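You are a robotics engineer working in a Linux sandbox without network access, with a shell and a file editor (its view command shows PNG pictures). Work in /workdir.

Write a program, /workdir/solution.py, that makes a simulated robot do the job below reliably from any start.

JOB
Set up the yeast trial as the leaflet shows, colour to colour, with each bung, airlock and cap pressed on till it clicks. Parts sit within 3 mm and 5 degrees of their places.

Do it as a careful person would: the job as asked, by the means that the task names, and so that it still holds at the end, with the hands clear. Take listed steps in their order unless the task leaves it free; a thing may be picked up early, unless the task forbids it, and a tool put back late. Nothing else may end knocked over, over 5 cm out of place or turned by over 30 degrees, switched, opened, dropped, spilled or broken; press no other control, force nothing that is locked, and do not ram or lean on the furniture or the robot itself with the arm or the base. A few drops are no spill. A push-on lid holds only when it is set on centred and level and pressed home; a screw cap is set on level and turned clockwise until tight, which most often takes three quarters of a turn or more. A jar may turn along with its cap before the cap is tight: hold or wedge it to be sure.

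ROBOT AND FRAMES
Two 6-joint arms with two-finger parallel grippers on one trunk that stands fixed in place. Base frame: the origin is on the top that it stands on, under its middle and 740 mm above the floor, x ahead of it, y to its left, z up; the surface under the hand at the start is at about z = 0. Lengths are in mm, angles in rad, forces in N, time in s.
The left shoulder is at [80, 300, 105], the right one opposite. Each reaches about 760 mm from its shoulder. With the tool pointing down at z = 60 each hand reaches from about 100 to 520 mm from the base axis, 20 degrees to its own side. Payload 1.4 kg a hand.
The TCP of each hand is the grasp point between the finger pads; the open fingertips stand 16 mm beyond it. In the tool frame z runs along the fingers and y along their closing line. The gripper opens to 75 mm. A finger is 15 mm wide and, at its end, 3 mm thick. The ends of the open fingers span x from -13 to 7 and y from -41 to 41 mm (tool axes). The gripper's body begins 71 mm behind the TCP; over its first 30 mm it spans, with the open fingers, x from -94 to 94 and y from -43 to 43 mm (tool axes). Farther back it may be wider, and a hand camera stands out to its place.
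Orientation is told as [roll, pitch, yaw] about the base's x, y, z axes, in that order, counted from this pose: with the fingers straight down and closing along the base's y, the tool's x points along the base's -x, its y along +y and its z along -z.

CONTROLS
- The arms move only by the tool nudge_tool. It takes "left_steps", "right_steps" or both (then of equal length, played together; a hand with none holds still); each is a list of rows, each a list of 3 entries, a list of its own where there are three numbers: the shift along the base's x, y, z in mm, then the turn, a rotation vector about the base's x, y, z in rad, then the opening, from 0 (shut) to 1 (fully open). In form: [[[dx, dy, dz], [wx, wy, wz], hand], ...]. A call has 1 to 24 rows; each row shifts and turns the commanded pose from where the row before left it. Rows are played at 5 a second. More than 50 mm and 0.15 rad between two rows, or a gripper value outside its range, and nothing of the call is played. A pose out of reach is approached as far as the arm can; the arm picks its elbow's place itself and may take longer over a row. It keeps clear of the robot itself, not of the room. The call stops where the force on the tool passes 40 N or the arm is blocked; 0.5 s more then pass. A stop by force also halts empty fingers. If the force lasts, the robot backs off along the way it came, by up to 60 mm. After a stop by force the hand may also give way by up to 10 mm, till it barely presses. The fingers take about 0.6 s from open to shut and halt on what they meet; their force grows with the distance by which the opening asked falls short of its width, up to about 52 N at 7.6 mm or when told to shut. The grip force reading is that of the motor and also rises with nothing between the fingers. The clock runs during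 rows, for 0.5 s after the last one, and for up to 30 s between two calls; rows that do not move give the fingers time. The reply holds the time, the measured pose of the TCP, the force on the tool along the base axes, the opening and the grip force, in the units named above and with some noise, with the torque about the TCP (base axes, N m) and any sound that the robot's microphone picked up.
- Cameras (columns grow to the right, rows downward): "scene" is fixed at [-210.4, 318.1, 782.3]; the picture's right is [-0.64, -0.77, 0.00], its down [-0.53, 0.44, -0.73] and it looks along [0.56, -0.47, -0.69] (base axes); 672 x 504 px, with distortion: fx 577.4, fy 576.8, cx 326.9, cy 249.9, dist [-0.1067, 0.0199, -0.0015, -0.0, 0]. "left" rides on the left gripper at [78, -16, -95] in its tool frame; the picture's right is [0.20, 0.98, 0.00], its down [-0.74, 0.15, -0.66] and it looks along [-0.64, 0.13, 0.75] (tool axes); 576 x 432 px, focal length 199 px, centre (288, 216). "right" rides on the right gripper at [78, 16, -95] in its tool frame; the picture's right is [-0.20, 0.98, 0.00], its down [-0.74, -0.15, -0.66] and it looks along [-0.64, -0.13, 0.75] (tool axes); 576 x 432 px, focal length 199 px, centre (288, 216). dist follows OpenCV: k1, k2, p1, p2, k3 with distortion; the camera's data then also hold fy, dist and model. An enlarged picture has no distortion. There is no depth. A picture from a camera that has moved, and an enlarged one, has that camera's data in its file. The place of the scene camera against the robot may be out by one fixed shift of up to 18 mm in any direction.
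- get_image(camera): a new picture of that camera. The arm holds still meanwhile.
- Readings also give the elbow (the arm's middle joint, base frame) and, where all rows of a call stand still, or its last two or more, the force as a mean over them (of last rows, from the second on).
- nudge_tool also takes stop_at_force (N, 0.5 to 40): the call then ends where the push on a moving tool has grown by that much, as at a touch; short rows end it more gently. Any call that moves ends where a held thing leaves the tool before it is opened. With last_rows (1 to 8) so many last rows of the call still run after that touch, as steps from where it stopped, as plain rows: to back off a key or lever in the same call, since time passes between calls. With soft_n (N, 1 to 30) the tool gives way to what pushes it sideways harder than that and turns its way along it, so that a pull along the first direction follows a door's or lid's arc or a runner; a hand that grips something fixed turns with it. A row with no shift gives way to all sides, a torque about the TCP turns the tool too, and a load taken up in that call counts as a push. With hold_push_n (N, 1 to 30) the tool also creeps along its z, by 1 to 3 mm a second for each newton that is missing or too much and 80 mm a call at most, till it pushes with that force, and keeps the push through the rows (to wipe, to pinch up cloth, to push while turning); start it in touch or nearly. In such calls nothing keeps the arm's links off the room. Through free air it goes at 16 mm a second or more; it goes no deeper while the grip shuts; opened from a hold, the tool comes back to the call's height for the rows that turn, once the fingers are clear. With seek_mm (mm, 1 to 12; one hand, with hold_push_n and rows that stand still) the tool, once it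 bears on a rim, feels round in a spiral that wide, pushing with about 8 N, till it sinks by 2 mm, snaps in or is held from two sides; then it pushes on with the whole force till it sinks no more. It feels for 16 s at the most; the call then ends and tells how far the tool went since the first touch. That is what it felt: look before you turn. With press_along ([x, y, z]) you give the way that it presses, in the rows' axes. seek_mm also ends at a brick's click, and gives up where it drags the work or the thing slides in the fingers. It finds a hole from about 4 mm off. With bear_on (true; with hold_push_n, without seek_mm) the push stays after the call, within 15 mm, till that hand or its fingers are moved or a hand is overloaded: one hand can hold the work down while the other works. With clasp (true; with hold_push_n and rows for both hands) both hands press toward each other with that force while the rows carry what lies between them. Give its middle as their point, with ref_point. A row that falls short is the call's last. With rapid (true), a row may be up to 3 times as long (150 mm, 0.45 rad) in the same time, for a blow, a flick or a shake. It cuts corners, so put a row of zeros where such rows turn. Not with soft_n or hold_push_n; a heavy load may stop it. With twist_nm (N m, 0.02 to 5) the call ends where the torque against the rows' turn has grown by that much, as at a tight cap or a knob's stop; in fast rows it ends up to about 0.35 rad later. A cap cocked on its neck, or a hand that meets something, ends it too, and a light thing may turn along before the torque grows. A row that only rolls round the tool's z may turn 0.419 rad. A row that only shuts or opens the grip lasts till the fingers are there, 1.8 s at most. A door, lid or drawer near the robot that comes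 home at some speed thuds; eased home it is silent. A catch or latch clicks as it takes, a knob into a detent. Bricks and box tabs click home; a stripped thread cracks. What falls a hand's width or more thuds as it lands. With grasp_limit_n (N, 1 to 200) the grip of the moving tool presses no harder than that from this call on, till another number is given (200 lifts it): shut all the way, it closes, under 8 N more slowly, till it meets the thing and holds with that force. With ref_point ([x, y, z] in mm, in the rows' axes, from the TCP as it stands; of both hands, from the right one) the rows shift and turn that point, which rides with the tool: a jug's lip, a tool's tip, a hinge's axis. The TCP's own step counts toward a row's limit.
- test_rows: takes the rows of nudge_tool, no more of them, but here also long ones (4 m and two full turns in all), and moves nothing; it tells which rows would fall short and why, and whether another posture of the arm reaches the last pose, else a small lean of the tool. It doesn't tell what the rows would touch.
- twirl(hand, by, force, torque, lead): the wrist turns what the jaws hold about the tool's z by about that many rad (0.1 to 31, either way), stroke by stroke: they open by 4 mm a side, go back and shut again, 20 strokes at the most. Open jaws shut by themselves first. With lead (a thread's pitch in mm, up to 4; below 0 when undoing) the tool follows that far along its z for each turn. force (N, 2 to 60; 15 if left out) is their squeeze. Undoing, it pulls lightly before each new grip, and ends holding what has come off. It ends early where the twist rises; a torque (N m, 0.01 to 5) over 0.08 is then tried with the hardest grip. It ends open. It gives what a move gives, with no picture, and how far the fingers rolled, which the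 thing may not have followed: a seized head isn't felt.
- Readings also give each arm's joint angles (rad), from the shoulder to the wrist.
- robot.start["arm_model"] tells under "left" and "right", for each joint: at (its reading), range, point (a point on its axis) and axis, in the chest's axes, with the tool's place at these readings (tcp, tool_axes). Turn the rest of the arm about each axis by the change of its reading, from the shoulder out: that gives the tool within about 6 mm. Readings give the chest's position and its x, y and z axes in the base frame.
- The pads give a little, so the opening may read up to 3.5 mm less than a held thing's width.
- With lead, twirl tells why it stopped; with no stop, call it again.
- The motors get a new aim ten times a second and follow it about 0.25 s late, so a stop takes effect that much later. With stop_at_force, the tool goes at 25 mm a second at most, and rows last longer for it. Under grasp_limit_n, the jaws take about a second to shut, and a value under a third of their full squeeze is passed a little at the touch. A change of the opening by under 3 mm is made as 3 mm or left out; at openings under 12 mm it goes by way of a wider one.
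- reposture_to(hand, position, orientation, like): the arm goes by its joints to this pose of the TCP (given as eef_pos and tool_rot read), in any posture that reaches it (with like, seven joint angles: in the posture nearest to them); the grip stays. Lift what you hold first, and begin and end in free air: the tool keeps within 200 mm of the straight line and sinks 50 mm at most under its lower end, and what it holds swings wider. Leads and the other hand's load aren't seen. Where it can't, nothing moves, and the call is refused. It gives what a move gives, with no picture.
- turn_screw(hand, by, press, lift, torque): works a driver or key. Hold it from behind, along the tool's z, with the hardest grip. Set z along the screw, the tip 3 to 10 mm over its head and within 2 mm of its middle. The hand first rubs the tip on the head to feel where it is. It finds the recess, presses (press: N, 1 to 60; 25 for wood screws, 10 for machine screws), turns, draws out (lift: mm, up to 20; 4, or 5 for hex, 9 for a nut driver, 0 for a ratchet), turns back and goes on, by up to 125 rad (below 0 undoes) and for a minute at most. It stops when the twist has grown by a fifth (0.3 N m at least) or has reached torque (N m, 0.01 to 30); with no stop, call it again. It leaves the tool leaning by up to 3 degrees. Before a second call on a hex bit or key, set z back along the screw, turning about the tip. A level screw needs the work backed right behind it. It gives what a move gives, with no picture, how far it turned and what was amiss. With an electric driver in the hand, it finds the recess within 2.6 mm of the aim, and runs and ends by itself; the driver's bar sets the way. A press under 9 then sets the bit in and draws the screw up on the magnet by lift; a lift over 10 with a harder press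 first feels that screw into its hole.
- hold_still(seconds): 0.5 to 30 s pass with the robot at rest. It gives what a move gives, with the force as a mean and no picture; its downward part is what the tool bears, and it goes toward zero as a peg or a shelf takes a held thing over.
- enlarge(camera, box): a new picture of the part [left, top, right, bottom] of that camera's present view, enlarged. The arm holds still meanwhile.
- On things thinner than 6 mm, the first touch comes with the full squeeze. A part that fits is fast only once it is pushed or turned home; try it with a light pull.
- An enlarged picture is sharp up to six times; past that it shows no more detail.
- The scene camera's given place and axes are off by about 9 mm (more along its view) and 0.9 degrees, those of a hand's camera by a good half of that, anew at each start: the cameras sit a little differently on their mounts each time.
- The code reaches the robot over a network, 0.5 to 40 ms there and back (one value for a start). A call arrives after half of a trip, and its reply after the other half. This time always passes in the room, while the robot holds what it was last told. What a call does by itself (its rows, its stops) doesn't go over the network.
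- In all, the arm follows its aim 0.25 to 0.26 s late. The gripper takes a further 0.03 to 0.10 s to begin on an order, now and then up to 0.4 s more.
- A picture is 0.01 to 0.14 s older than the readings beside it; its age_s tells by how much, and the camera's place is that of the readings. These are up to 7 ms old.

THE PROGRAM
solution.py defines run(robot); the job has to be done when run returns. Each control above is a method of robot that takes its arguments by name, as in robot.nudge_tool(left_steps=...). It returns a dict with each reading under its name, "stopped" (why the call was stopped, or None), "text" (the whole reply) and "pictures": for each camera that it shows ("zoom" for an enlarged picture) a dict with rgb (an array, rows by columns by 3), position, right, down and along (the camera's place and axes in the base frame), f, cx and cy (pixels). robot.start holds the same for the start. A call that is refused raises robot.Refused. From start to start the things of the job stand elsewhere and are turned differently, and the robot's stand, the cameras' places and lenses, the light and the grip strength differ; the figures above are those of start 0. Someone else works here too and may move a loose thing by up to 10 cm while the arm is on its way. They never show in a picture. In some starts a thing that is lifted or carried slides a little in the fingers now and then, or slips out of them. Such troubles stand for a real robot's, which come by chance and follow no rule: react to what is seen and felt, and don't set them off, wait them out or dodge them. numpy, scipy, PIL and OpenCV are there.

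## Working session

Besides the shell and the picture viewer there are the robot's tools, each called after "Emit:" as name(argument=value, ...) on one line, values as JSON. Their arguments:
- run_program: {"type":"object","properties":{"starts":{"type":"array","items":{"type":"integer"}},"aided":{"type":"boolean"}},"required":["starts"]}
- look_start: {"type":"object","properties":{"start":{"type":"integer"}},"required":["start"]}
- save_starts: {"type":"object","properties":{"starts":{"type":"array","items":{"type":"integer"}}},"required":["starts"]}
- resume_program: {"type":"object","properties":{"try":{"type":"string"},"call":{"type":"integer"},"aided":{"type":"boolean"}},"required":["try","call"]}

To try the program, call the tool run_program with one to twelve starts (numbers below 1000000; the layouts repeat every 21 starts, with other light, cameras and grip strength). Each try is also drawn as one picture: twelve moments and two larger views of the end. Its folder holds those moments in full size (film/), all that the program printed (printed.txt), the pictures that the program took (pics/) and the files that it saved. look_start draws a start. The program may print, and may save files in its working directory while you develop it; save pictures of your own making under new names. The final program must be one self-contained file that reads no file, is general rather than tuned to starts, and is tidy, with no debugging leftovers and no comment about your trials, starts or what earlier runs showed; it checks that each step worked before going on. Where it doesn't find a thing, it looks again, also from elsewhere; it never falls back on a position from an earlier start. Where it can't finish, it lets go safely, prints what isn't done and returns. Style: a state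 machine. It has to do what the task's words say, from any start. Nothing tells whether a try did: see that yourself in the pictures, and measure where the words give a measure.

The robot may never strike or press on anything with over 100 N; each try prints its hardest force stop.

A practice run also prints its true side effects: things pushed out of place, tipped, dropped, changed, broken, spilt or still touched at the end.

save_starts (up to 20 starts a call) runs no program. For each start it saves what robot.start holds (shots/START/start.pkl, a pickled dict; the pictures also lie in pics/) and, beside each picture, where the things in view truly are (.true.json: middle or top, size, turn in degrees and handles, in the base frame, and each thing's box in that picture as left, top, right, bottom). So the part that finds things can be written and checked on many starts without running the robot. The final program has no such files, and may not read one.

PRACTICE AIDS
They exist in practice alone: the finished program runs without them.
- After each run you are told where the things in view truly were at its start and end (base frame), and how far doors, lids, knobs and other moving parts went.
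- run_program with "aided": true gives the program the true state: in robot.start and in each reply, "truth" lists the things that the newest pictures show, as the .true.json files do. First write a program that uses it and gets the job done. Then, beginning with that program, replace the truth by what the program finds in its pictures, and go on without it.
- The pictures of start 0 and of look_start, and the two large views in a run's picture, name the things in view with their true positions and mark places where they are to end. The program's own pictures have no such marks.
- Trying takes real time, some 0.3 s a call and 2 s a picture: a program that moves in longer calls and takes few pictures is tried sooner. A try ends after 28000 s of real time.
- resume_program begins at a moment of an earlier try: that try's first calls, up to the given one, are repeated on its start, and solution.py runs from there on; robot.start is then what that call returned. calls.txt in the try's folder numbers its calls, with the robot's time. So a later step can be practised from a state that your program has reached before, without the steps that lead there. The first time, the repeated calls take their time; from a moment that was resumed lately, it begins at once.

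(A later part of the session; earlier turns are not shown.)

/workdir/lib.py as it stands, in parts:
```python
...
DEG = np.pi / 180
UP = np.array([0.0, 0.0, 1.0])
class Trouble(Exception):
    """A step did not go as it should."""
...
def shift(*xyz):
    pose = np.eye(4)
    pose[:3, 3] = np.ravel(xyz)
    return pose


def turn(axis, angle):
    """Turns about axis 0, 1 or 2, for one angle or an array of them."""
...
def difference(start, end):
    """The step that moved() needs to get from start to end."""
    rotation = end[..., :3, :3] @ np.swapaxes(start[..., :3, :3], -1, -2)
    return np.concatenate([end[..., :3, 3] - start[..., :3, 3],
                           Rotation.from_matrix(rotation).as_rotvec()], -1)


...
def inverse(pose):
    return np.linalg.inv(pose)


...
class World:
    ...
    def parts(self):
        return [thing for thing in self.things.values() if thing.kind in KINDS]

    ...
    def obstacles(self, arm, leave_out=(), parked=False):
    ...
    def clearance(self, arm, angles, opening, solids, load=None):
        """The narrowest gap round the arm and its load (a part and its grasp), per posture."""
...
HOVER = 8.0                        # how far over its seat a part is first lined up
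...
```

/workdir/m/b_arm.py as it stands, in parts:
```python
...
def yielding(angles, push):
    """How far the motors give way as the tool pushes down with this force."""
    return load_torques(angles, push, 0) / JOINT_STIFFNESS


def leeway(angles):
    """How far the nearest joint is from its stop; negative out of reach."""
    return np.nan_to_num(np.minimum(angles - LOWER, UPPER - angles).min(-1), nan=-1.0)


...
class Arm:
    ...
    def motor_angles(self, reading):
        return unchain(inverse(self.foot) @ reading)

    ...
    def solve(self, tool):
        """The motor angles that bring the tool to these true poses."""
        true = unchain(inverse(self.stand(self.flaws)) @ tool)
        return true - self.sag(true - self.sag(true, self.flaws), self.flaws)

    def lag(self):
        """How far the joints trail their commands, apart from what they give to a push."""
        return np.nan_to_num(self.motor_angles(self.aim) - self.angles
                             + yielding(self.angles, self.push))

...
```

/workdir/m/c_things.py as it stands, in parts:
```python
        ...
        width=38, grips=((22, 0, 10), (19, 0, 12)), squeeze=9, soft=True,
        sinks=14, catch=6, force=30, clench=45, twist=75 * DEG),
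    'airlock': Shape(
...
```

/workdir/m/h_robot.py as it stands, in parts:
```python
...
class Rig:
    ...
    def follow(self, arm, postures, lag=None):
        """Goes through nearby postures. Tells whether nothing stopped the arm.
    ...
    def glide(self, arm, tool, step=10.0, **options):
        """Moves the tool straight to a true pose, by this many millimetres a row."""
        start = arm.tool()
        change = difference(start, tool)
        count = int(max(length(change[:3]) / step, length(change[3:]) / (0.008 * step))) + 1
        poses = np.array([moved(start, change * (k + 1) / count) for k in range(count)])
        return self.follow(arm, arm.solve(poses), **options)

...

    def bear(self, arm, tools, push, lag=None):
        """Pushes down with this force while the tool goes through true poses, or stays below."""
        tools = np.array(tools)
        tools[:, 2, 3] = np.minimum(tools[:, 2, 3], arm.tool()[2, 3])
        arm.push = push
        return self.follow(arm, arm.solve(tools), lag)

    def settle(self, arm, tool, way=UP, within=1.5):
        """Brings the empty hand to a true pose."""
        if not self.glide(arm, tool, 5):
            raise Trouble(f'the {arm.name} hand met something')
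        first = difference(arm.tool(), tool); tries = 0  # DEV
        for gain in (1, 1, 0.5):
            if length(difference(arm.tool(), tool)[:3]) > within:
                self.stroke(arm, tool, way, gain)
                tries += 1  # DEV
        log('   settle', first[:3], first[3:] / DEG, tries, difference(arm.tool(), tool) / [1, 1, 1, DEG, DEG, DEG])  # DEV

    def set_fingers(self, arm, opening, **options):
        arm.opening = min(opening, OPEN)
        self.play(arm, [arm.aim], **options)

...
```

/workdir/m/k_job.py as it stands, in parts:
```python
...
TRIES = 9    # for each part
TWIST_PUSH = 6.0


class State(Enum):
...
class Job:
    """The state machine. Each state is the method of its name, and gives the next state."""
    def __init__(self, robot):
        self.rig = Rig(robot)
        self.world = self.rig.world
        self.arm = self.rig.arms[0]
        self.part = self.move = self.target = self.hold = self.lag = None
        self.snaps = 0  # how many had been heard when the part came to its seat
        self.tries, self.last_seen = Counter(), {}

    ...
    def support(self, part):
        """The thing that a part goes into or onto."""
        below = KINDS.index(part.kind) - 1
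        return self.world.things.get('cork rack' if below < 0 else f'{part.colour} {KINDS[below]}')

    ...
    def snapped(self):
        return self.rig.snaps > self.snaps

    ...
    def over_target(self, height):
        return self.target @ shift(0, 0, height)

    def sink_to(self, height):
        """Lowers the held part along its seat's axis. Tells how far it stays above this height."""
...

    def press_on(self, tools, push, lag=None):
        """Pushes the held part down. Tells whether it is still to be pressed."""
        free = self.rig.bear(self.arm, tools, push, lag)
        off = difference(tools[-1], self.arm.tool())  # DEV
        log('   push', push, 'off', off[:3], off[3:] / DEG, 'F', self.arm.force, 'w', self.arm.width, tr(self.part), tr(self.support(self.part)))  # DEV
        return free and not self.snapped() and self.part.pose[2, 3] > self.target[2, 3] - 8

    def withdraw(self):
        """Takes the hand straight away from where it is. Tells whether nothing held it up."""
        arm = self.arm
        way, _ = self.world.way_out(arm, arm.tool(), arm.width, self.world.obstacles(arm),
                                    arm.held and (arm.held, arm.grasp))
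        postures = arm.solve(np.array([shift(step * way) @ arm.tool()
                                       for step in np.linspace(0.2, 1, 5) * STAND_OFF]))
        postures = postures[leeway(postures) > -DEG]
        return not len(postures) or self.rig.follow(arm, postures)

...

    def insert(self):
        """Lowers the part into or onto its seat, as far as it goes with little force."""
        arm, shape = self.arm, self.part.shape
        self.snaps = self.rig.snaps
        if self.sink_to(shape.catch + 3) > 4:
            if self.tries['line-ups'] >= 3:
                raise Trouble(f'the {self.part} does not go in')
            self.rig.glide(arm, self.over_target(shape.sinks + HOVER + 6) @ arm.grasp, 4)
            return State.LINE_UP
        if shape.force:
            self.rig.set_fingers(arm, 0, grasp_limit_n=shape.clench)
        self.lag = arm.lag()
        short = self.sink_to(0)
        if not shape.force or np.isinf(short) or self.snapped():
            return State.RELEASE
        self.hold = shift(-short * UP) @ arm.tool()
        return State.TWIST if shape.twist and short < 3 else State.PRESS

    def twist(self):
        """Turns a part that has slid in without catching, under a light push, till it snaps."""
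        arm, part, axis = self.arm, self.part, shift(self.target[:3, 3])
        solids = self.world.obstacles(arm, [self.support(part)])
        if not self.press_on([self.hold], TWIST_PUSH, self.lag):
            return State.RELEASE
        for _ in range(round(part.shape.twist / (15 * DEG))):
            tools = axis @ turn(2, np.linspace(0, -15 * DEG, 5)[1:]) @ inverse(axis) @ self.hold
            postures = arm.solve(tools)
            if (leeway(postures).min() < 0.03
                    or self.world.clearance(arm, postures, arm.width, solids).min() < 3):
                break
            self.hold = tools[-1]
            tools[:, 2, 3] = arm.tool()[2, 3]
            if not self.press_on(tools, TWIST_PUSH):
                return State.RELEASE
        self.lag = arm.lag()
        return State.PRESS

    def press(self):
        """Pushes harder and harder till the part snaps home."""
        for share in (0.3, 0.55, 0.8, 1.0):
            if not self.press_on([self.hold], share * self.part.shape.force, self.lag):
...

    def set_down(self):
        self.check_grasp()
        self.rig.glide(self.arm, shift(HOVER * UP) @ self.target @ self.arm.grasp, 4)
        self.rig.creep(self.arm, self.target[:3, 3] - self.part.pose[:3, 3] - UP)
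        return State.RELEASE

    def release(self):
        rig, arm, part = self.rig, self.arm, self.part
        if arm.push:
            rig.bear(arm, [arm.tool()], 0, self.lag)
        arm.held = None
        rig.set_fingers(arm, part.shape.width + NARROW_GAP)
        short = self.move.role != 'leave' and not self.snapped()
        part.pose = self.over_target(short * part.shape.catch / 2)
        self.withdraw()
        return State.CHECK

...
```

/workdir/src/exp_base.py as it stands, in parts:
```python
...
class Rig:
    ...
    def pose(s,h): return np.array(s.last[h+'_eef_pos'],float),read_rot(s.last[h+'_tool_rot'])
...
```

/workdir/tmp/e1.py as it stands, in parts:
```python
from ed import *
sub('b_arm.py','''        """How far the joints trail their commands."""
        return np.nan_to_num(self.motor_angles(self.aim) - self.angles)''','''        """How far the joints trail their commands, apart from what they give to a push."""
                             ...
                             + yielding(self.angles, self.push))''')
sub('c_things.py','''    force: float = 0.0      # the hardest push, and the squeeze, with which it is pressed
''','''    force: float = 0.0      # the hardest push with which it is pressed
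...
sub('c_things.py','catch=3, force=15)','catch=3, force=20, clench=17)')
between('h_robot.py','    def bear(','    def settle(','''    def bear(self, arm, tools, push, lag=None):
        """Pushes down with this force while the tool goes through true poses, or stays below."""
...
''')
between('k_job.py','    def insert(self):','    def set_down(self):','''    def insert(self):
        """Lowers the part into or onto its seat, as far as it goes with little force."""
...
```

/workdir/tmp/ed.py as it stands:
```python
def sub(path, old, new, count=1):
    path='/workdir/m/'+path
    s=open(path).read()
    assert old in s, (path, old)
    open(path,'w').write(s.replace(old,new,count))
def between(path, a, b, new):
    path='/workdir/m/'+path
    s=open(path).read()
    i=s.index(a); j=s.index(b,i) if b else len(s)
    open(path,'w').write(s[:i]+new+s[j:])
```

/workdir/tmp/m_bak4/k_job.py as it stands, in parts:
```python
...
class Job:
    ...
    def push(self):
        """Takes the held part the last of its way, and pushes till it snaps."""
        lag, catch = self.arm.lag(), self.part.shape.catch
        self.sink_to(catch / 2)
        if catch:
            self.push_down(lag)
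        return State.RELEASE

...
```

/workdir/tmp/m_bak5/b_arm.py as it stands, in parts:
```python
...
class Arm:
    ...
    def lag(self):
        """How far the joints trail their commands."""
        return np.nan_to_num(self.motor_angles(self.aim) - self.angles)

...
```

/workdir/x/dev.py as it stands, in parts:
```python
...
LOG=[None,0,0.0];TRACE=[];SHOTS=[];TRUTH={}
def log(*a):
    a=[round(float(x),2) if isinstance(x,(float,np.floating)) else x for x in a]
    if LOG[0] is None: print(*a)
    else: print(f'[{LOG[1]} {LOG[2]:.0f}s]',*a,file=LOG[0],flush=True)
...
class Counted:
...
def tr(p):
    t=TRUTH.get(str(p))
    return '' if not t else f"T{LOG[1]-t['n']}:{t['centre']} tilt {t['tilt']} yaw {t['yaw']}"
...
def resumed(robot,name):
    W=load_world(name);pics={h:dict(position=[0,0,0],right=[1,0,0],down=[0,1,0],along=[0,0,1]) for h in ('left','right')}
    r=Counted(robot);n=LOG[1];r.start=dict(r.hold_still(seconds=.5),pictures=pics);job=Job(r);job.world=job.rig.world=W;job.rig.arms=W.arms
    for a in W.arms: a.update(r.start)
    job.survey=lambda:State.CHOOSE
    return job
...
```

View /workdir/runs/027_start3/film.png

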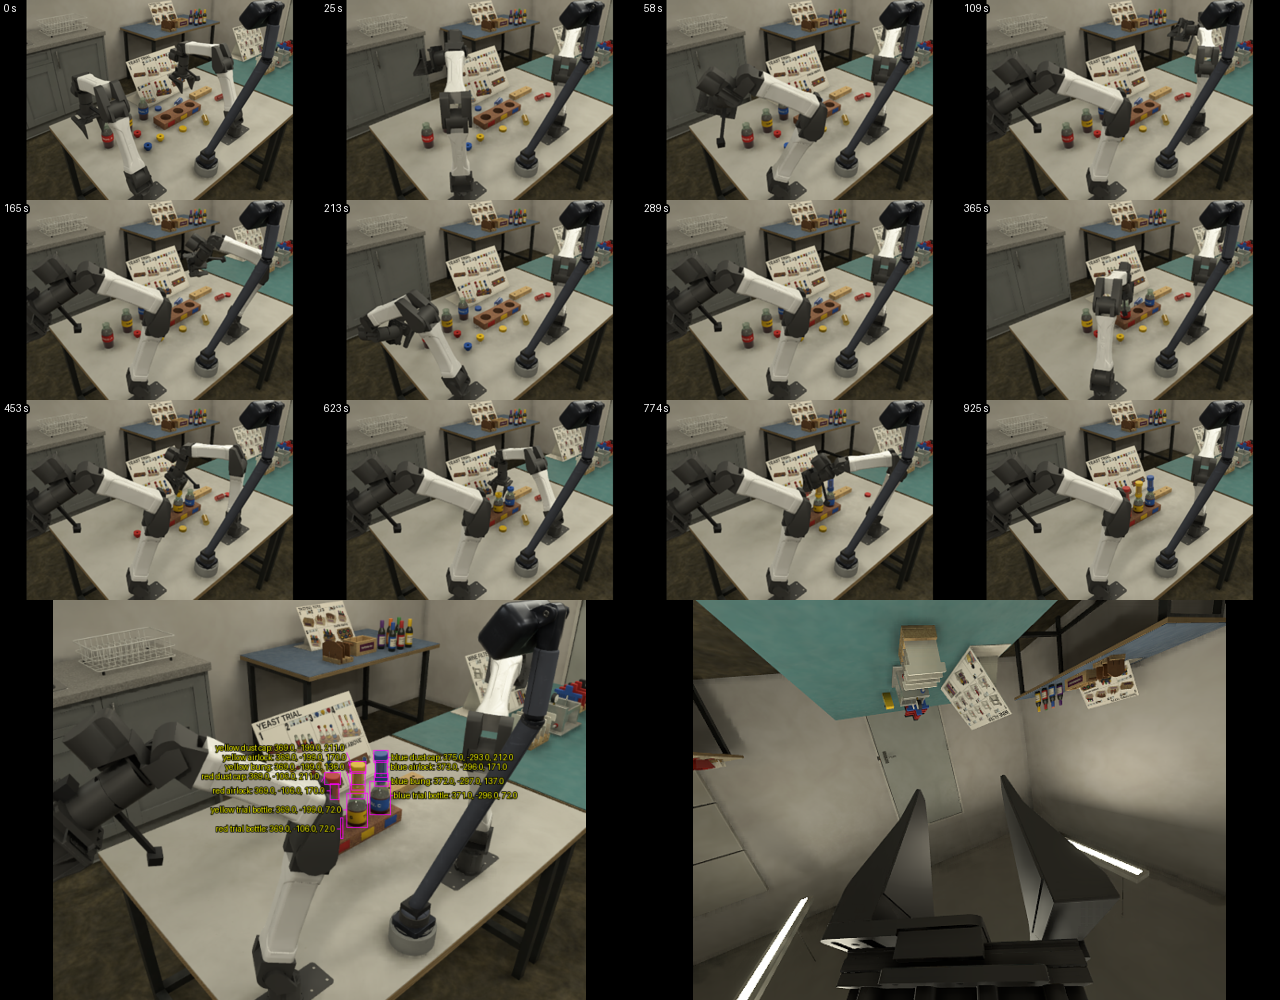

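```bash
cd /workdir && for s in 3 6; do echo == $s; grep "move \|check\|SOUND\|TROUBLE\|TWIST\|STOP" runs/027_start$s/log.txt | cut -c1-130; done; ls -la --time-style=full-iso runs/027_start3/state.pkl runs/027_start6/state.pkl runs/027_start3/trace.pkl runs/027_start6/trace.pkl
```

```text
== 3
[110 260s]    move blue bottle right seat 1.55 tilt 40.0 [30.3 24.4 -8.4 36.  -0.3 -1.5]
[141 329s]    check [1.6 1.7 0.3] 0.29 False True
[141 329s]    move red bottle left seat 1.56 tilt 40.0 [-16.   -6.3  26.5  31.   13.9 -19.8]
[169 368s]    check [2.3 0.4 1. ] 0.98 False True
[169 368s]    move yellow bottle right seat 1.6 tilt 40.0 [ 44.5  38.9 -30.7  43.9  -2.9   1.8]
[202 424s]    check [1.3 1.8 1.3] 1.3 False True
[202 424s]    move yellow bung right seat 2.74 tilt 20.0 [54.2 19.6 13.4 39.5 -1.2  2.3]
[232 462s]    check [-2.4 -1.1  2.5] 2.49 False False
[232 462s]    move yellow bung right refit 0.0 tilt 30.0 [17.7  5.2  2.  65.4 -2.5  5.4]
[244 479s] TWIST yellow bung
[258 491s]    check [ 0.3 -0.7  2.4] 2.43 False False
[258 491s]    move yellow bung right refit 0.0 tilt 20.0 [16.9  4.5  2.9 65.2 -0.3  5.3]
[269 509s] TWIST yellow bung
[278 518s] SOUND heard: snap
[282 522s]    check [ 1.  -1.3 -0. ] -0.02 True True
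[282 522s]    move blue bung right seat 2.77 tilt 20.0 [61.7 34.1 -8.3 46.5 -0.3 -0. ]
[308 566s] TWIST blue bung
[311 568s] SOUND heard: snap
[315 573s]    check [ 3.6 -3.6 -0.5] inf True True
[315 573s]    move red bung right seat 2.89 tilt 20.0 [ 49.2  45.6 -27.5  54.2   0.5  -2.4]
[343 613s] SOUND heard: snap
[347 617s]    check [-1.3 -2.  -1.7] -1.66 True True
[347 617s]    move blue airlock right seat 4.49 tilt 90.0 [ -5.   38.2 -12.6  66.9   0.2  62.4]
[377 663s] SOUND heard: snap
[381 667s]    check [-2.3 -0.3  1.4] 1.4 True True
[381 667s]    move yellow airlock right seat 4.64 tilt 60.0 [ 52.7 -20.6  67.2  47.7 -29.8 -89.7]
[406 729s] SOUND heard: snap
[410 733s]    check [ 1.6 -0.4 -0.4] -0.44 True True
[410 733s]    move red airlock right seat 5.18 tilt 60.0 [ -20.5   15.7   32.8   35.5  -29.2 -109.3]
[437 780s] SOUND heard: snap
[441 784s]    check [ 0.9 -1.3  0. ] 0.0 True True
[441 784s]    move red cap right seat 3.36 tilt 30.0 [-50.1  16.9  21.7  23.6   4.8 -10.6]
[467 824s] SOUND heard: snap
[471 829s]    check [-4.1 -1.3 -0.7] -0.71 True True
[471 829s]    move yellow cap right seat 3.4 tilt 30.0 [ 48.7  -1.8  41.8  41.2 -27.6  64.2]
[501 874s] SOUND heard: snap
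[505 878s]    check [ 0.1 -0.4 -2.4] -2.43 True True
[505 878s]    move blue cap right seat 3.66 tilt 30.0 [ 11.4  36.   -8.4  47.6  25.4 -56.4]
[533 917s] SOUND heard: snap
[537 921s]    check [ 1.2  0.2 -1.8] -1.82 True True
== 6
[101 234s]    move yellow bottle right seat 1.55 tilt 40.0 [30.4 23.6 -7.6 34.4  1.2 -0.7]
[134 306s]    check [-0.3 -0.5  0. ] 0.03 False True
[134 306s]    move blue bottle right seat 1.59 tilt 30.0 [ 20.9 -25.1  36.4  49.5   1.1  -0.4]
[164 342s]    check [ 0.8 -0.2  0.7] 0.74 False True
[164 342s]    move red bottle left seat 1.59 tilt 40.0 [ -3.2 -14.2  32.   34.5 -23.6  29.5]
[191 381s]    check [2.2 0.4 0.5] 0.51 False True
[191 381s]    move blue bung right seat 2.79 tilt 20.0 [71.   8.9 26.3 35.6 -1.5  9.4]
[216 422s] SOUND heard: snap
[220 426s]    check [ 0.6  0.6 -0.7] -0.68 True True
[220 426s]    move yellow bung right seat 2.82 tilt 20.0 [58.8 23.1  7.7 39.9 -0.9  7.4]
[257 473s]    check [-1.8 -2.   2.1] 2.08 False False
[257 473s]    move yellow bung right refit 0.0 tilt 30.0 [17.3  3.5  3.8 63.6 -0.7  6.3]
[267 484s] TWIST yellow bung
[282 497s]    check [ 0.3 -0.7  2.2] 2.24 False False
[282 497s]    move yellow bung right refit 0.0 tilt 20.0 [ 14.9   4.    3.1  64.7  10.9 -24.2]
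[295 520s] TWIST yellow bung
[301 526s] SOUND heard: snap
[305 530s]    check [-1.6 -1.2  0.3] 0.31 True True
[305 530s]    move red bung right seat 2.96 tilt 20.0 [ 62.   47.7 -32.3  54.8   1.5   0.9]
[337 577s] SOUND heard: snap
[341 581s]    check [-1.   0.3 -1.5] -1.53 True True
[341 581s]    move yellow airlock right seat 4.12 tilt 90.0 [  2.7  45.4 -25.1  70.5   1.7  50. ]
[369 622s] SOUND heard: snap
[373 626s]    check [ 0.2 -0.3  0.3] 0.29 True True
[373 626s]    move blue airlock right seat 6.37 tilt -50.0 [-45.4  15.8  27.4   8.7 -11.8  13.5]
[398 666s] SOUND heard: snap
[402 671s]    check [ 1.7 -1.1 -0.5] -0.5 True True
[402 671s]    move red airlock right seat 7.13 tilt -70.0 [ 22.5  41.5 -19.5  70.9 -18.   94.3]
[426 714s] SOUND heard: snap
[430 718s]    check [-0.1 -0.4  1.3] 1.29 True True
[430 718s]    move blue cap right seat 3.32 tilt 30.0 [-41.    0.1  39.1  40.5  29.4 -69.5]
[430 718s] TROUBLE the right arm finds no free way
[430 718s]    move blue cap right seat 3.32 tilt 30.0 [-41.    0.1  39.1  40.5  29.4 -69.5]
[430 718s] TROUBLE the right arm finds no free way
[430 718s]    move blue cap right seat 3.32 tilt 30.0 [-41.    0.1  39.1  40.5  29.4 -69.5]
[430 718s] TROUBLE the right arm finds no free way
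[430 718s]    move blue cap right seat 3.32 tilt 30.0 [-41.    0.1  39.1  40.5  29.4 -69.5]
[458 788s] SOUND heard: snap
[462 793s]    check [-0.1  1.  -0.8] -0.8 True True
[462 793s]    move yellow cap right seat 3.59 tilt 30.0 [ -5.   27.5   6.2  31.4  18.  -32.5]
[490 835s] SOUND heard: snap
[494 839s]    check [ 0.2 -0.5 -1.5] -1.52 True True
[494 839s]    move red cap right leave 10.46 tilt 10.0 [-11.2  29.3   0.3  56.1  -7.2  57.2]
[511 870s]    move red cap right seat 3.31 tilt 30.0 [58.6 18.4 19.3 23.  -2.5  6.5]
[539 904s] SOUND heard: snap
[543 909s]    check [ 0.1 -2.9 -1.2] -1.2 True True
-rw-r--r-- 1 agent agent   6619 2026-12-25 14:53:57.397319586 +0000 runs/027_start3/state.pkl
-rw-r--r-- 1 agent agent 163126 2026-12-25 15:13:42.397266369 +0000 runs/027_start3/trace.pkl
-rw-r--r-- 1 agent agent   6619 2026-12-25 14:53:31.277320759 +0000 runs/027_start6/state.pkl
-rw-r--r-- 1 agent agent 162674 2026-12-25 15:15:05.109262655 +0000 runs/027_start6/trace.pkl
```

```bash
cd /workdir && sed -i 's#runs/$1\*/log.txt#runs/$1*/log.txt#' lg && f(){ ./lg $1 $2 $3 'settle| line |measure|CHOOSE|APPROACH|GRIP|RELEASE|CHECK|INSERT' 200 | sed 's/T0://g; s/\.0,/,/g; s/\.0\]/]/g'; }; f 027_start3 222 279; f 027_start3 303 316; grep "blue bung\|blue airlock\|blue cap" runs/027_start3/log.txt | grep measure | tail -22 | cut -c1-170 | sed 's/T0://g; s/\.0,/,/g'
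```

```text
[223 456s]    in 0 [ 0.1 -1.2  5.6] [ 0.5 -1.3 -0.1] F [-2.5 -1.  16.8] w 34.4 [369, -200, 145] tilt 0 yaw 31.0 [371, -200, 72] tilt 0 yaw -79.0
[223 456s] PRESS yellow bung
[224 456s]    push 9.0 off [2.  0.3 3.9] [ 0.4 -1.4 -0.4] F [-2.7 -0.9 20.2] w 34.7 [370, -200, 142] tilt 4 yaw 31.0 [371, -200, 72] tilt 0 yaw -79.0
[225 457s]    push 16.5 off [ 4.4 -0.2  2. ] [ 0.4 -1.4 -0.8] F [-0.2 -0.6 21.2] w 34.4 [371, -200, 140] tilt 9 yaw 31.0 [371, -200, 72] tilt 0 yaw -79.0
[226 458s]    push 24.0 off [3.7 0.4 0.8] [ 0.2 -0.9 -0.6] F [-0.6 -0.9 23.2] w 34.4 [371, -200, 140] tilt 9 yaw 31.0 [371, -200, 72] tilt 0 yaw -79.0
[227 458s]    push 30.0 off [ 3.2  0.2 -0.1] [ 0.  -0.9 -0.5] F [-0.1 -0.7 27.3] w 34.4 [371, -200, 139] tilt 10 yaw 31.0 [371, -200, 72] tilt 0 yaw -79.0
[232 462s]    check [-2.4 -1.1  2.5] 2.49 False False
[232 462s]    move yellow bung right refit 0.0 tilt 30.0 [17.7  5.2  2.  65.4 -2.5  5.4]
[241 476s]    grip 35.3 8.8 [0.6 0.1 1.1]
[242 477s]    in 9 [-0.5  0.4 -7.7] [-1.4  9.5 -0. ] F [1.  0.2 2. ] w 35.3 [371, -200, 139] tilt 10 yaw 31.0 [371, -200, 72] tilt 0 yaw -79.0
[244 479s]    in 0 [-0.4 -0.1  1.1] [-1.4  9.5 -0. ] F [1.4 0.6 5.3] w 34.7 [371, -200, 139] tilt 10 yaw 31.0 [371, -200, 72] tilt 0 yaw -79.0
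[244 479s] TWIST yellow bung
[245 480s]    push 6.0 off [0.4 0.9 1.2] [-0.  -0.2  0.1] F [-0.1 -1.4 11.2] w 34.7 [371, -200, 139] tilt 10 yaw 31.0 [371, -200, 72] tilt 0 yaw -79.0
[246 481s]    push 6.0 off [0.6 0.7 0.4] [ 0.2 -0.   0.8] F [0.2 1.1 4.9] w 34.7 [371, -199, 139] tilt 10 yaw 17.0 [371, -199, 72] tilt 0 yaw -92.0
[247 482s]    push 6.0 off [0.9 0.7 0.1] [ 0.3 -0.5 -0.4] F [-2.  -0.9  2.4] w 34.7 [371, -199, 139] tilt 10 yaw 0.0 [372, -199, 72] tilt 0 yaw -108.0
[248 484s]    push 6.0 off [ 3.1 -0.2  0.2] [-0.4 -0.8 -0.5] F [-1.3 -0.5  3.2] w 34.7 [374, -201, 139] tilt 7 yaw -15.0 [372, -199, 73] tilt 1 yaw -105.0
[249 485s]    push 6.0 off [ 2.8 -1.3  0.1] [-0.5 -0.4  0.4] F [-2.1 -0.7  3.2] w 34.7 [374, -202, 140] tilt 7 yaw -29.0 [372, -200, 73] tilt 1 yaw -119.0
[250 486s]    push 6.0 off [ 1.6 -0.7 -0.1] [-0.2 -0.3 -0.1] F [-1.7 -0.8  2.7] w 34.7 [373, -202, 140] tilt 7 yaw -44.0 [372, -199, 73] tilt 1 yaw -134.0
[250 486s] PRESS yellow bung
[251 487s]    push 9.0 off [ 1.  -0.   0.1] [-0.4 -0.5 -0.8] F [ 1.3 -1.3  3.5] w 34.7 [373, -201, 139] tilt 7 yaw -45.0 [372, -199, 72] tilt 1 yaw -135.0
[252 488s]    push 16.5 off [ 1.1 -0.   0. ] [-0.3 -0.5 -1. ] F [ 1.5  0.8 15.1] w 34.7 [373, -201, 139] tilt 7 yaw -45.0 [372, -199, 72] tilt 1 yaw -135.0
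[253 488s]    push 24.0 off [1.1 0.4 0.9] [-0.4 -0.7 -1.1] F [-0.6  0.5 21.4] w 34.7 [373, -200, 139] tilt 6 yaw -45.0 [372, -198, 72] tilt 1 yaw -135.0
[254 489s]    push 30.0 off [ 1.  -0.2 -0.4] [-0.5 -0.5 -1.2] F [-0.7  0.6 24.5] w 34.7 [372, -200, 139] tilt 6 yaw -45.0 [372, -198, 72] tilt 0 yaw -135.0
[258 491s]    check [ 0.3 -0.7  2.4] 2.43 False False
[258 491s]    move yellow bung right refit 0.0 tilt 20.0 [16.9  4.5  2.9 65.2 -0.3  5.3]
[266 507s]    grip 36.9 6.5 [ 0.7 -0.3  0.3]
[267 507s]    in 9 [ 1.4  0.4 -7.2] [2.2 0.9 0. ] F [-0.8 -0.4 -0.2] w 36.9 [368, -198, 139] tilt 1 yaw -46.0 [368, -198, 72] tilt 0 yaw -136.0
[269 509s]    in 0 [1.2 0.4 1.5] [2.2 0.9 0. ] F [ 1.6 -0.3  4.8] w 36.3 [368, -199, 139] tilt 1 yaw -46.0 [368, -198, 72] tilt 0 yaw -136.0
[269 509s] TWIST yellow bung
[270 510s]    push 6.0 off [0.  0.5 1.9] [ 0.  -0.4  0.1] F [-1.9  0.1  6. ] w 36.3 [368, -199, 139] tilt 1 yaw -46.0 [368, -198, 72] tilt 0 yaw -136.0
[271 511s]    push 6.0 off [ 2.6 -0.3  0.2] [-0.5 -0.2  1. ] F [-2.3 -1.6  4.2] w 36.3 [370, -199, 139] tilt 1 yaw -60.0 [370, -199, 72] tilt 0 yaw -150.0
[272 513s]    push 6.0 off [ 1.4 -2.8 -0.2] [-0.3 -0.4 -0.1] F [-1.1 -1.4  1.2] w 36.3 [369, -202, 139] tilt 1 yaw -76.0 [370, -202, 72] tilt 0 yaw -166.0
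[273 514s]    push 6.0 off [ 0.3 -0.7 -0.1] [-1.  -0.1 -0.1] F [-1.3 -2.6  3.1] w 36.3 [369, -201, 139] tilt 1 yaw -91.0 [369, -201, 72] tilt 0 yaw 179.0
[274 515s]    push 6.0 off [-0.2 -1.2 -0.2] [-0.2 -0.   0. ] F [ 0.  -3.9  2.7] w 36.3 [368, -201, 139] tilt 1 yaw -106.0 [368, -201, 72] tilt 0 yaw 164.0
[275 517s]    push 6.0 off [ 0.6 -0.8  0.1] [ 0.   0.2 -0.1] F [-0.1 -3.3  2.1] w 36.3 [368, -201, 139] tilt 1 yaw -122.0 [369, -201, 72] tilt 0 yaw 148.0
[275 517s] PRESS yellow bung
[276 517s]    push 9.0 off [ 0.3 -0.6  0. ] [-0.3 -0.3 -0.9] F [ 2.6 -1.3  8.3] w 36.3 [368, -201, 138] tilt 2 yaw -122.0 [369, -201, 72] tilt 0 yaw 148.0
[277 518s]    push 16.5 off [ 0.6 -0.8  0.2] [-0.4 -0.4 -1. ] F [ 0.1 -3.4 12.6] w 36.3 [368, -201, 138] tilt 2 yaw -122.0 [369, -201, 72] tilt 0 yaw 148.0
[278 518s] SOUND heard: snap
[278 519s]    push 24.0 off [ 0.9 -1.6  0.8] [-0.5 -0.8 -1.2] F [-1.4 -1.9 21. ] w 36.3 [368, -201, 136] tilt 2 yaw -123.0 [369, -201, 72] tilt 0 yaw 148.0
[306 564s]    in 9 [-0.1  0.  -0.5] [ 1.1 -0.6 -0. ] F [2.4 1.7 1.6] w 37.2 [369, -293, 145] tilt 1 yaw 38.0 [370, -294, 72] tilt 0 yaw -177.0
[308 566s]    in 0 [1.3 0.3 0.7] [ 0.9 -1.   0. ] F [ 2.5 -0.3  1. ] w 36.9 [370, -293, 137] tilt 1 yaw 38.0 [370, -294, 72] tilt 0 yaw -177.0
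[308 566s] TWIST blue bung
[309 567s]    push 6.0 off [0.5 0.2 0.5] [ 0.  -0.1  0. ] F [-0.5 -0.1  3.3] w 36.9 [370, -293, 136] tilt 1 yaw 38.0 [370, -294, 72] tilt 0 yaw -177.0
[310 568s]    push 6.0 off [ 0.8 -1.5 -0.3] [-0.8  0.4  0.9] F [-1.  -1.3  0.7] w 36.9 [370, -295, 136] tilt 1 yaw 24.0 [370, -294, 72] tilt 0 yaw -177.0
[311 568s] SOUND heard: snap
[311 569s]    push 6.0 off [-1.9 -4.6  0.9] [-1.   0.2 -0.1] F [-2.  -0.6  0.7] w 36.9 [368, -299, 137] tilt 1 yaw 8.0 [369, -297, 73] tilt 2 yaw 171.0
[315 573s]    check [ 3.6 -3.6 -0.5] inf True True
[315 573s]    move red bung right seat 2.89 tilt 20.0 [ 49.2  45.6 -27.5  54.2   0.5  -2.4]
[350 624s]    measure blue airlock 0.43 0.91 [ 468.9 -278.5   14.7] lean 90.1 d [ 0.1 -0.5 -0.7] [457, -283, 17.0] tilt 90 yaw 110.0
[352 626s]    measure blue airlock 0.48 0.97 [ 469.7 -278.7   14.9] lean 90.0 d [ 0.7 -0.3  0.2] [457, -283, 17.0] tilt 90 yaw 110.0
[357 633s]    measure blue airlock 0.55 0.97 [ 468.6 -277.4   65.1] lean 90.1 d [-0.8 -0.1  1.4] [457, -282, 65.0] tilt 90 yaw 24.0
[360 642s]    measure blue airlock 0.46 0.99 [ 384.1 -292.   213.3] lean 2.2 d [ 1.1  0.2 -0. ] [373, -297, 212.0] tilt 2 yaw -141.0
[363 646s]    measure blue bung 0.97 1.0 [ 382.7 -292.8  136.7] lean 1.9 d [0.8 0.3 0.2] [372, -298, 137.0] tilt 2 yaw 8.0
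[365 649s]    measure blue bung 0.91 1.0 [ 382.4 -292.9  136.7] lean 1.9 d [-0.4 -0.  -0. ] [372, -298, 137.0] tilt 2 yaw 8.0
[367 651s]    measure blue bung 0.89 1.0 [ 382.4 -292.7  136.8] lean 1.6 d [0.1 0.3 0.1] [372, -298, 137.0] tilt 2 yaw 8.0
[369 654s]    measure blue bung 0.92 1.0 [ 382.3 -293.   136.4] lean 1.7 d [-0.2 -0.4 -0.4] [372, -298, 137.0] tilt 2 yaw 8.0
[371 657s]    measure blue bung 0.93 1.0 [ 382.5 -293.3  136.8] lean 1.8 d [ 0.2 -0.3  0.5] [372, -298, 137.0] tilt 2 yaw 8.0
[372 657s]    measure blue airlock 0.47 0.99 [ 382.6 -292.5  197.9] lean 1.7 d [ 0.1 -0.2 -0.1] [371, -297, 196.0] tilt 2 yaw -141.0
[381 667s]    measure blue airlock 0.49 1.0 [ 382.3 -289.8  172.1] lean 2.4 d [-1.   2.1  1.4] [372, -296, 171.0] tilt 3 yaw -140.0
[508 883s]    measure blue cap 0.77 1.0 [ 512.1 -157.5    7.2] lean 0.5 d [ 2.6  1.7 -2.2] [501, -165, 8.0] tilt 0 yaw -131.0
[510 885s]    measure blue cap 0.72 1.0 [ 512.3 -156.8    6.7] lean 0.8 d [ 0.2  0.8 -0.5] [501, -165, 8.0] tilt 0 yaw -131.0
[514 890s]    measure blue cap 0.8 1.0 [ 508.6 -167.5   58. ] lean 0.6 d [-0.3 -1.3  1.3] [498, -175, 58.0] tilt 0 yaw -131.0
[516 897s]    measure blue cap 0.78 1.0 [ 386.4 -286.5  245.1] lean 1.7 d [ 0.8 -0.2  0.6] [375, -291, 245.0] tilt 2 yaw 179.0
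[519 900s]    measure blue airlock 0.41 0.81 [ 383.8 -291.2  172. ] lean 2.6 d [ 1.5 -1.5 -0.2] [372, -296, 171.0] tilt 3 yaw -140.0
[521 903s]    measure blue airlock 0.44 0.84 [ 383.2 -292.   171.6] lean 2.8 d [-0.7 -1.  -0.4] [372, -296, 171.0] tilt 3 yaw -140.0
[523 906s]    measure blue airlock 0.43 0.88 [ 384.5 -291.5  171.8] lean 2.7 d [1.5 0.5 0.2] [372, -296, 171.0] tilt 3 yaw -140.0
[525 909s]    measure blue airlock 0.45 0.84 [ 383.9 -291.5  171.9] lean 2.4 d [-0.4  0.1  0. ] [372, -296, 171.0] tilt 3 yaw -140.0
[527 912s]    measure blue airlock 0.45 0.84 [ 383.6 -290.9  172.1] lean 2.5 d [-0.4  0.7  0.2] [372, -296, 171.0] tilt 3 yaw -140.0
[528 912s]    measure blue cap 0.8 1.0 [ 384.4 -288.6  227.7] lean 2.6 d [ 0.3  0.5 -0.1] [373, -294, 227.0] tilt 3 yaw 177.0
[537 921s]    measure blue cap 0.7 1.0 [ 385.2 -288.3  211.1] lean 3.3 d [ 0.8  0.8 -1.9] [375, -293, 212.0] tilt 4 yaw 177.0
```

```bash
cd /workdir && cat > lb <<'EOF'
#!/bin/bash
./lg $1 $2 $3 "settle| line |measure|CHOOSE|APPROACH|GRIP|RELEASE|CHECK|INSERT|LIFT|CARRY|LINE_UP|stance|grip|PRESS${4:+|$4}" 200 | sed 's/T0://g; s/\.0,/,/g; s/\.0\]/]/g; s/\[ */[/g; s/  */ /g; s/\.0 \[/ [/g'
EOF
chmod +x lb; ./lb 027_start3 338 344; ./lb 027_start6 210 217;  ./lb 027_start6 247 302; ./lb 027_start6 330 338
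```

```text
[338 609s] in 9 [-0.2 0.1 2. ] [0. -0. -0.] F [-1. 0.1 -0.4] w 37.5 [370, -105, 148] tilt 1 yaw -96 [370, -105, 72] tilt 0 yaw -6.0
[340 611s] in 0 [-0.3 0.2 4.5] [0.1 -0.8 0.2] F [-0.9 -1.1 11. ] w 36.9 [370, -105, 142] tilt 2 yaw -96 [371, -105, 72] tilt 0 yaw -6.0
[341 612s] push 9.0 off [0.9 -0.9 3.7] [0.5 -0.7 -0.2] F [-1.2 -0.1 19. ] w 36.9 [370, -105, 141] tilt 2 yaw -96 [371, -105, 72] tilt 0 yaw -6.0
[342 613s] push 16.5 off [0.6 0.2 2. ] [0.5 -0.8 -0.1] F [-2.2 -1.8 22.3] w 36.9 [370, -105, 140] tilt 3 yaw -96 [371, -105, 72] tilt 0 yaw -6.0
[343 613s] SOUND heard: snap
[343 614s] push 24.0 off [1.2 0.6 0.5] [0.3 -0.7 -0.1] F [-0.9 -1.3 24.1] w 37.2 [371, -105, 136] tilt 0 yaw -96 [371, -105, 72] tilt 0 yaw -6.0
[212 419s] in 9 [-0.7 0.4 2.2] [-0.3 0.1 0. ] F [1.4 -0.4 5.4] w 37.2 [370, -293, 148] tilt 0 yaw 41 [371, -294, 72] tilt 0 yaw -147.0
[214 422s] in 0 [-0.6 0. 4.6] [-0.6 -0.4 -0.1] F [-1.2 0. 16.4] w 36.7 [370, -293, 143] tilt 1 yaw 41 [371, -294, 72] tilt 0 yaw -147.0
[215 422s] push 9.0 off [2.4 0. 3.2] [-0.1 -0.7 -0.1] F [-1.6 -0.4 17.9] w 36.7 [371, -293, 140] tilt 1 yaw 41 [372, -293, 72] tilt 0 yaw -139.0
[216 422s] SOUND heard: snap
[216 423s] push 16.5 off [3.3 -0.1 0.7] [0. -0.7 -0.2] F [-1. 0.4 18.1] w 36.7 [372, -293, 136] tilt 1 yaw 41 [372, -293, 72] tilt 0 yaw -139.0
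[248 466s] in 0 [0.2 0. 6.9] [1. -1.5 0.3] F [-3. -0.7 20. ] w 34.6 [369, -199, 147] tilt 2 yaw 168 [371, -199, 72] tilt 0 yaw 5.0
[249 467s] push 9.0 off [0.4 0.9 5. ] [0. -0.7 0.5] F [-5.6 -2.4 24.9] w 34.6 [369, -199, 146] tilt 2 yaw 168 [371, -199, 72] tilt 0 yaw 5.0
[250 468s] push 16.5 off [0.7 0.8 3.6] [-0.2 -0.3 0.7] F [-3.1 -2.2 29. ] w 34.6 [369, -199, 145] tilt 1 yaw 168 [371, -199, 72] tilt 0 yaw 5.0
[251 469s] push 24.0 off [3.8 1.2 0.5] [-0.4 -0.4 0.7] F [-2.2 -1. 24.4] w 34.6 [371, -199, 139] tilt 10 yaw 168 [371, -199, 72] tilt 0 yaw 5.0
[252 469s] push 30.0 off [3.9 0.2 0.5] [-0.4 -0.6 0.6] F [-1.9 -1. 29.4] w 34.6 [371, -199, 139] tilt 10 yaw 168 [371, -199, 72] tilt 0 yaw 4.0
[257 473s] check [-1.8 -2. 2.1] 2.08 False False
[257 473s] move yellow bung right refit 0.0 tilt 30 [17.3 3.5 3.8 63.6 -0.7 6.3]
[265 482s] in 9 [-0.9 0. -6.7] [-0.8 9.3 0. ] F [-0. -0.1 0.2] w 35.1 [371, -199, 139] tilt 9 yaw 169 [371, -199, 72] tilt 0 yaw 3.0
[267 484s] in 0 [-1.2 0.5 2.5] [-0.8 8.9 0.3] F [-0.3 -0.7 7.2] w 34.6 [371, -199, 139] tilt 9 yaw 170 [371, -199, 72] tilt 0 yaw 1.0
[267 484s] TWIST yellow bung
[268 484s] push 6.0 off [0.3 -0.1 2.6] [0.1 -0.4 -0.1] F [-0.5 -0.3 12.9] w 34.6 [371, -199, 139] tilt 8 yaw 170 [370, -199, 72] tilt 0 yaw 1.0
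[269 486s] push 6.0 off [0.4 0. -0.1] [-0.1 0. 1.3] F [-2.9 -0.9 8.1] w 34.6 [370, -199, 139] tilt 9 yaw 156 [370, -198, 72] tilt 0 yaw -11.0
[270 487s] push 6.0 off [0.3 -0.4 0.1] [0.1 0. 0.1] F [-2.1 -2.1 7.9] w 34.6 [370, -199, 139] tilt 9 yaw 140 [370, -199, 72] tilt 0 yaw -27.0
[271 488s] push 6.0 off [0.6 0.9 0.1] [-0.1 -0.2 -0.4] F [-2.3 -1.7 6. ] w 34.6 [370, -198, 139] tilt 9 yaw 124 [370, -198, 72] tilt 0 yaw -43.0
[272 490s] push 6.0 off [2.6 -0.5 0.5] [0.1 -0. 0.1] F [-3.1 -0.4 3.2] w 34.6 [372, -199, 139] tilt 9 yaw 110 [372, -199, 72] tilt 1 yaw -57.0
[273 491s] push 6.0 off [2. 0. -0.3] [0.2 -0.6 -0.5] F [-2.2 -0.1 4. ] w 34.6 [372, -199, 139] tilt 9 yaw 95 [372, -198, 72] tilt 0 yaw -73.0
[274 492s] push 9.0 off [1.4 0.9 -0.4] [-0.1 -0.8 -1. ] F [-1.5 -0.4 6.6] w 34.6 [371, -198, 139] tilt 9 yaw 94 [372, -198, 72] tilt 0 yaw -74.0
[275 493s] push 16.5 off [2.1 0.6 0.4] [0. -0.9 -1.1] F [-0.5 1.7 14.8] w 34.6 [372, -198, 139] tilt 9 yaw 94 [372, -198, 72] tilt 0 yaw -74.0
[276 493s] push 24.0 off [1.7 0.5 0.7] [-0.1 -1. -1. ] F [-1.7 0.7 22.2] w 34.6 [372, -198, 138] tilt 8 yaw 94 [372, -198, 72] tilt 0 yaw -74.0
[277 494s] push 30.0 off [2.3 0.9 -0.9] [-0.4 -0.7 -0.9] F [-1.3 0.1 23.7] w 34.6 [372, -198, 138] tilt 8 yaw 94 [372, -198, 72] tilt 0 yaw -74.0
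[282 497s] check [0.3 -0.7 2.2] 2.24 False False
[282 497s] move yellow bung right refit 0.0 tilt 20 [14.9 4. 3.1 64.7 10.9 -24.2]
[293 518s] in 9 [-0.1 1.2 -7.2] [1.6 -0.6 -0. ] F [-0.1 -0.6 -0.1] w 35.1 [372, -198, 139] tilt 1 yaw 104 [372, -198, 72] tilt 0 yaw -76.0
[295 520s] in 0 [-0.1 1.1 1.4] [1.6 -0.7 -0. ] F [1.4 -0.4 4.8] w 34.6 [372, -198, 139] tilt 1 yaw 104 [372, -198, 72] tilt 0 yaw -76.0
[295 520s] TWIST yellow bung
[296 520s] push 6.0 off [0.1 0.2 2.1] [0.2 -0.2 0.2] F [1.5 -0.5 10.5] w 34.6 [372, -198, 139] tilt 1 yaw 104 [372, -198, 72] tilt 0 yaw -76.0
[297 522s] push 6.0 off [-0.2 -1.1 0.1] [-0.6 -0.1 1.4] F [-0.4 -0.9 5.6] w 34.6 [371, -199, 138] tilt 1 yaw 91 [371, -199, 72] tilt 0 yaw -89.0
[298 523s] push 6.0 off [-0.5 -0.2 -0.4] [-0.3 0. -0.1] F [-0.3 -0.5 5.1] w 34.6 [372, -198, 138] tilt 1 yaw 75 [372, -198, 72] tilt 0 yaw -105.0
[299 524s] push 6.0 off [-0.9 -0.8 -0.4] [0.1 0.7 0.4] F [-3.2 -1.7 5. ] w 34.6 [371, -199, 138] tilt 1 yaw 60 [371, -199, 72] tilt 0 yaw -120.0
[300 526s] push 6.0 off [-1.2 0.6 -0.5] [-0.2 0.1 0.1] F [-2.2 -1.2 3.7] w 34.6 [371, -198, 137] tilt 1 yaw 45 [371, -198, 72] tilt 0 yaw -135.0
[301 526s] SOUND heard: snap
[301 527s] push 6.0 off [-1.6 -0.6 -0.2] [0.2 0.1 0.1] F [-3.5 -1.9 4.8] w 34.6 [371, -199, 137] tilt 1 yaw 30 [371, -199, 72] tilt 0 yaw -150.0
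[332 573s] in 9 [0.2 -0.3 1.6] [0.7 -0.7 -0.1] F [1.2 2. 1.1] w 35.4 [369, -104, 148] tilt 1 yaw -136 [370, -104, 72] tilt 0 yaw -49.0
[334 576s] in 0 [1.1 0.5 4.1] [0.7 -1. -0.1] F [0.4 -0.3 10.7] w 34.6 [370, -104, 142] tilt 1 yaw -136 [370, -104, 72] tilt 0 yaw -46.0
[335 576s] push 9.0 off [0.8 -0.1 3.7] [0.1 -0.5 -0. ] F [-0.7 0. 15.9] w 34.6 [370, -104, 141] tilt 2 yaw -136 [370, -104, 72] tilt 0 yaw -46.0
[336 577s] push 16.5 off [1.3 0.6 3.3] [0. -0.3 0. ] F [-2.5 -1.8 19. ] w 34.6 [370, -104, 140] tilt 1 yaw -136 [370, -104, 72] tilt 0 yaw -46.0
[337 577s] SOUND heard: snap
[337 578s] push 24.0 off [0.3 0.5 0.8] [-0.4 -0.2 0.2] F [-1.9 0.1 22.2] w 34.6 [370, -104, 136] tilt 0 yaw -136 [370, -104, 72] tilt 0 yaw -46.0
```

```bash
cd /workdir && cat > tmp/e2.py <<'EOF'
from ed import *
between('k_job.py','    def insert(self):','    def set_down(self):','''    def insert(self):
        """Lowers the part into or onto its seat, till it is about to be gripped there."""
        arm, shape = self.arm, self.part.shape
        self.snaps = self.rig.snaps
        if self.sink_to(shape.catch + 3) > 4:
            if self.tries['line-ups'] >= 3:
                raise Trouble(f'the {self.part} does not go in')
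            self.rig.glide(arm, self.over_target(shape.sinks + HOVER + 6) @ arm.grasp, 4)
            return State.LINE_UP
        if shape.force:
            self.rig.set_fingers(arm, 0, grasp_limit_n=shape.clench)
        self.lag = arm.lag()
        if np.isinf(self.sink_to(shape.catch * bool(shape.twist))) or not shape.force:
            return State.RELEASE
        return State.TWIST if shape.twist else State.PRESS

    def twist(self):
        """Twists the part to and fro half way in, so that it finds a turn in which it is gripped."""
        arm, axis, start = self.arm, shift(self.target[:3, 3]), self.arm.tool()
        solids = self.world.obstacles(arm, [self.support(self.part)])
        turns = np.arange(0, self.part.shape.twist + DEG, 5 * DEG)
        postures = arm.solve(axis @ turn(2, -turns) @ inverse(axis) @ start)
        free = (leeway(postures) > 0.03) & (self.world.clearance(arm, postures, arm.width, solids) > 3)
        postures = postures[np.logical_and.accumulate(free)]
        for stretch in (postures[1:], postures[-2:-6:-1]):
            if len(stretch) and not self.rig.follow(arm, stretch):
                return State.RELEASE
            off = difference(arm.tool(stretch[-1]), arm.tool())  # DEV
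            log('   twist', len(stretch), 'off', off[:3], off[3:] / DEG, 'F', arm.force, 'w', arm.width, tr(self.part), tr(self.support(self.part)))  # DEV
        self.lag = arm.lag()
        return State.PRESS

    def press(self):
        """Pushes harder and harder till the part snaps home."""
        arm, part = self.arm, self.part
        home = shift((self.target[2, 3] - part.pose[2, 3]) * UP) @ arm.tool()
        for share in (0.25, 0.5, 0.75, 1.0):
            if self.snapped() or part.pose[2, 3] < self.target[2, 3] - 8:
                break
            free = self.rig.bear(arm, home, share * part.shape.force, self.lag)
            off = difference(home, arm.tool())  # DEV
            log('   push', arm.push, 'off', off[:3], off[3:] / DEG, 'F', arm.force, 'w', arm.width, tr(part), tr(self.support(part)))  # DEV
            if not free:
                break
        return State.RELEASE

''')
between('k_job.py','    def press_on(','    def withdraw(','')
sub('k_job.py',"TWIST_PUSH = 6.0\n","")
sub('k_job.py',"rig.bear(arm, [arm.tool()], 0, self.lag)","rig.bear(arm, arm.tool(), 0, self.lag)")
sub('k_job.py',"self.part = self.move = self.target = self.hold = self.lag = None","self.part = self.move = self.target = self.lag = None")
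between('h_robot.py','    def bear(','    def settle(','''    def bear(self, arm, tool, push, lag):
        """Pushes down with this force from a true pose, or from where the tool is if that is lower."""
        arm.push = push
        tool = shift(min(0, arm.tool()[2, 3] - tool[2, 3]) * UP) @ tool
        return self.follow(arm, arm.solve(tool[None]), lag)

''')
sub('c_things.py','twist=75 * DEG','twist=70 * DEG')
sub('b_arm.py','''        """How far the joints trail their commands, apart from what they give to a push."""
        return np.nan_to_num(self.motor_angles(self.aim) - self.angles
                             + yielding(self.angles, self.push))''','''        """How far the joints trail their commands."""
        return np.nan_to_num(self.motor_angles(self.aim) - self.angles)''')
EOF
PYTHONPATH=tmp python3 tmp/e2.py
cat > x/r1.py <<'EOF'


def run(robot):
    LOG[0]=open('log.txt','w');opts=open('/workdir/resume.txt').read().split() if robot.start['time_s']>0 else []
    job=resumed(robot,opts[0]) if opts else Job(Counted(robot))
    if len(opts)>1:
        choose=job.choose
        def limited():
            s=choose()
            return State.DONE if s is State.APPROACH and job.part.kind not in opts[1:] else s
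        job.choose=limited
    try: job.run()
    except Exception: log(traceback.format_exc());print(traceback.format_exc()[-600:])
    pickle.dump(TRACE,open('trace.pkl','wb'))
    print('home',sum(p.home for p in job.world.parts()),'snaps',job.rig.snaps,'troubles',job.tries['troubles'],'calls',LOG[1],'t',LOG[2])
EOF
echo "/workdir/runs/027_start3/state202.pkl bung" > resume.txt; ls runs/027_start3/*.pkl | tr '\n' ' '; python3 build.py x/dev.py x/r1.py
```

```text
runs/027_start3/state.pkl runs/027_start3/state110.pkl runs/027_start3/state141.pkl runs/027_start3/state169.pkl runs/027_start3/state202.pkl runs/027_start3/state232.pkl runs/027_start3/state258.pkl runs/027_start3/state282.pkl runs/027_start3/state315.pkl runs/027_start3/state347.pkl runs/027_start3/state381.pkl runs/027_start3/state410.pkl runs/027_start3/state441.pkl runs/027_start3/state471.pkl runs/027_start3/state505.pkl runs/027_start3/state537.pkl runs/027_start3/trace.pkl 
```

Emit:
resume_program(try="027_start3", call=202, aided=true)

```text
start 3: the program ran to its end; ended at 561 s after 99 calls; force stops 0; side effects: none; picture: runs/028_start3/film.png
truly, at the start (base frame, mm): red trial bottle middle [417.0, 229.0, 64.0], turned 53.0 degrees; yellow trial bottle middle [455.0, 90.0, 64.0], turned -70.0 degrees; blue trial bottle middle [488.0, -45.0, 64.0], turned -136.0 degrees; red bung middle [379.0, 82.0, 14.0], turned -85.0 degrees; red airlock middle [326.0, -544.0, 17.0], turned -5.0 degrees; yellow bung middle [279.0, 16.0, 14.0], turned 68.0 degrees; yellow airlock middle [239.0, -278.0, 17.0], turned -39.0 degrees; yellow dust cap middle [263.0, -128.0, 8.0], turned 2.0 degrees; blue bung middle [267.0, 104.0, 14.0], turned 108.0 degrees; blue airlock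 middle [457.0, -283.0, 17.0], turned 110.0 degrees; blue dust cap middle [501.0, -165.0, 8.0], turned -131.0 degrees; airlock stand middle [450.0, -490.0, 14.0], turned -90.0 degrees; leaflet middle [658.0, -305.0, 133.0], turned -87.0 degrees
truly, at the end (base frame, mm): red trial bottle middle [371.0, -104.0, 72.0], turned -64.0 degrees; yellow trial bottle middle [371.0, -199.0, 72.0], turned -111.0 degrees; blue trial bottle middle [372.0, -293.0, 72.0], turned -171.0 degrees; red bung middle [371.0, -105.0, 136.0], turned -154.0 degrees; red airlock middle [326.0, -544.0, 17.0], turned -5.0 degrees; red dust cap middle [320.0, -609.0, 8.0], turned -32.0 degrees; yellow bung middle [371.0, -199.0, 136.0], turned -21.0 degrees; yellow airlock middle [239.0, -278.0, 17.0], turned -39.0 degrees; yellow dust cap middle [263.0, -128.0, 8.0], turned 2.0 degrees; blue bung middle [372.0, -293.0, 136.0], turned 9.0 degrees; blue airlock middle [457.0, -283.0, 17.0], turned 110.0 degrees; leaflet middle [658.0, -305.0, 133.0], turned -87.0 degrees; airlock stand middle [450.0, -490.0, 14.0], turned -90.0 degrees
home 6 snaps 3 troubles 0 calls 301 t 560.9
```

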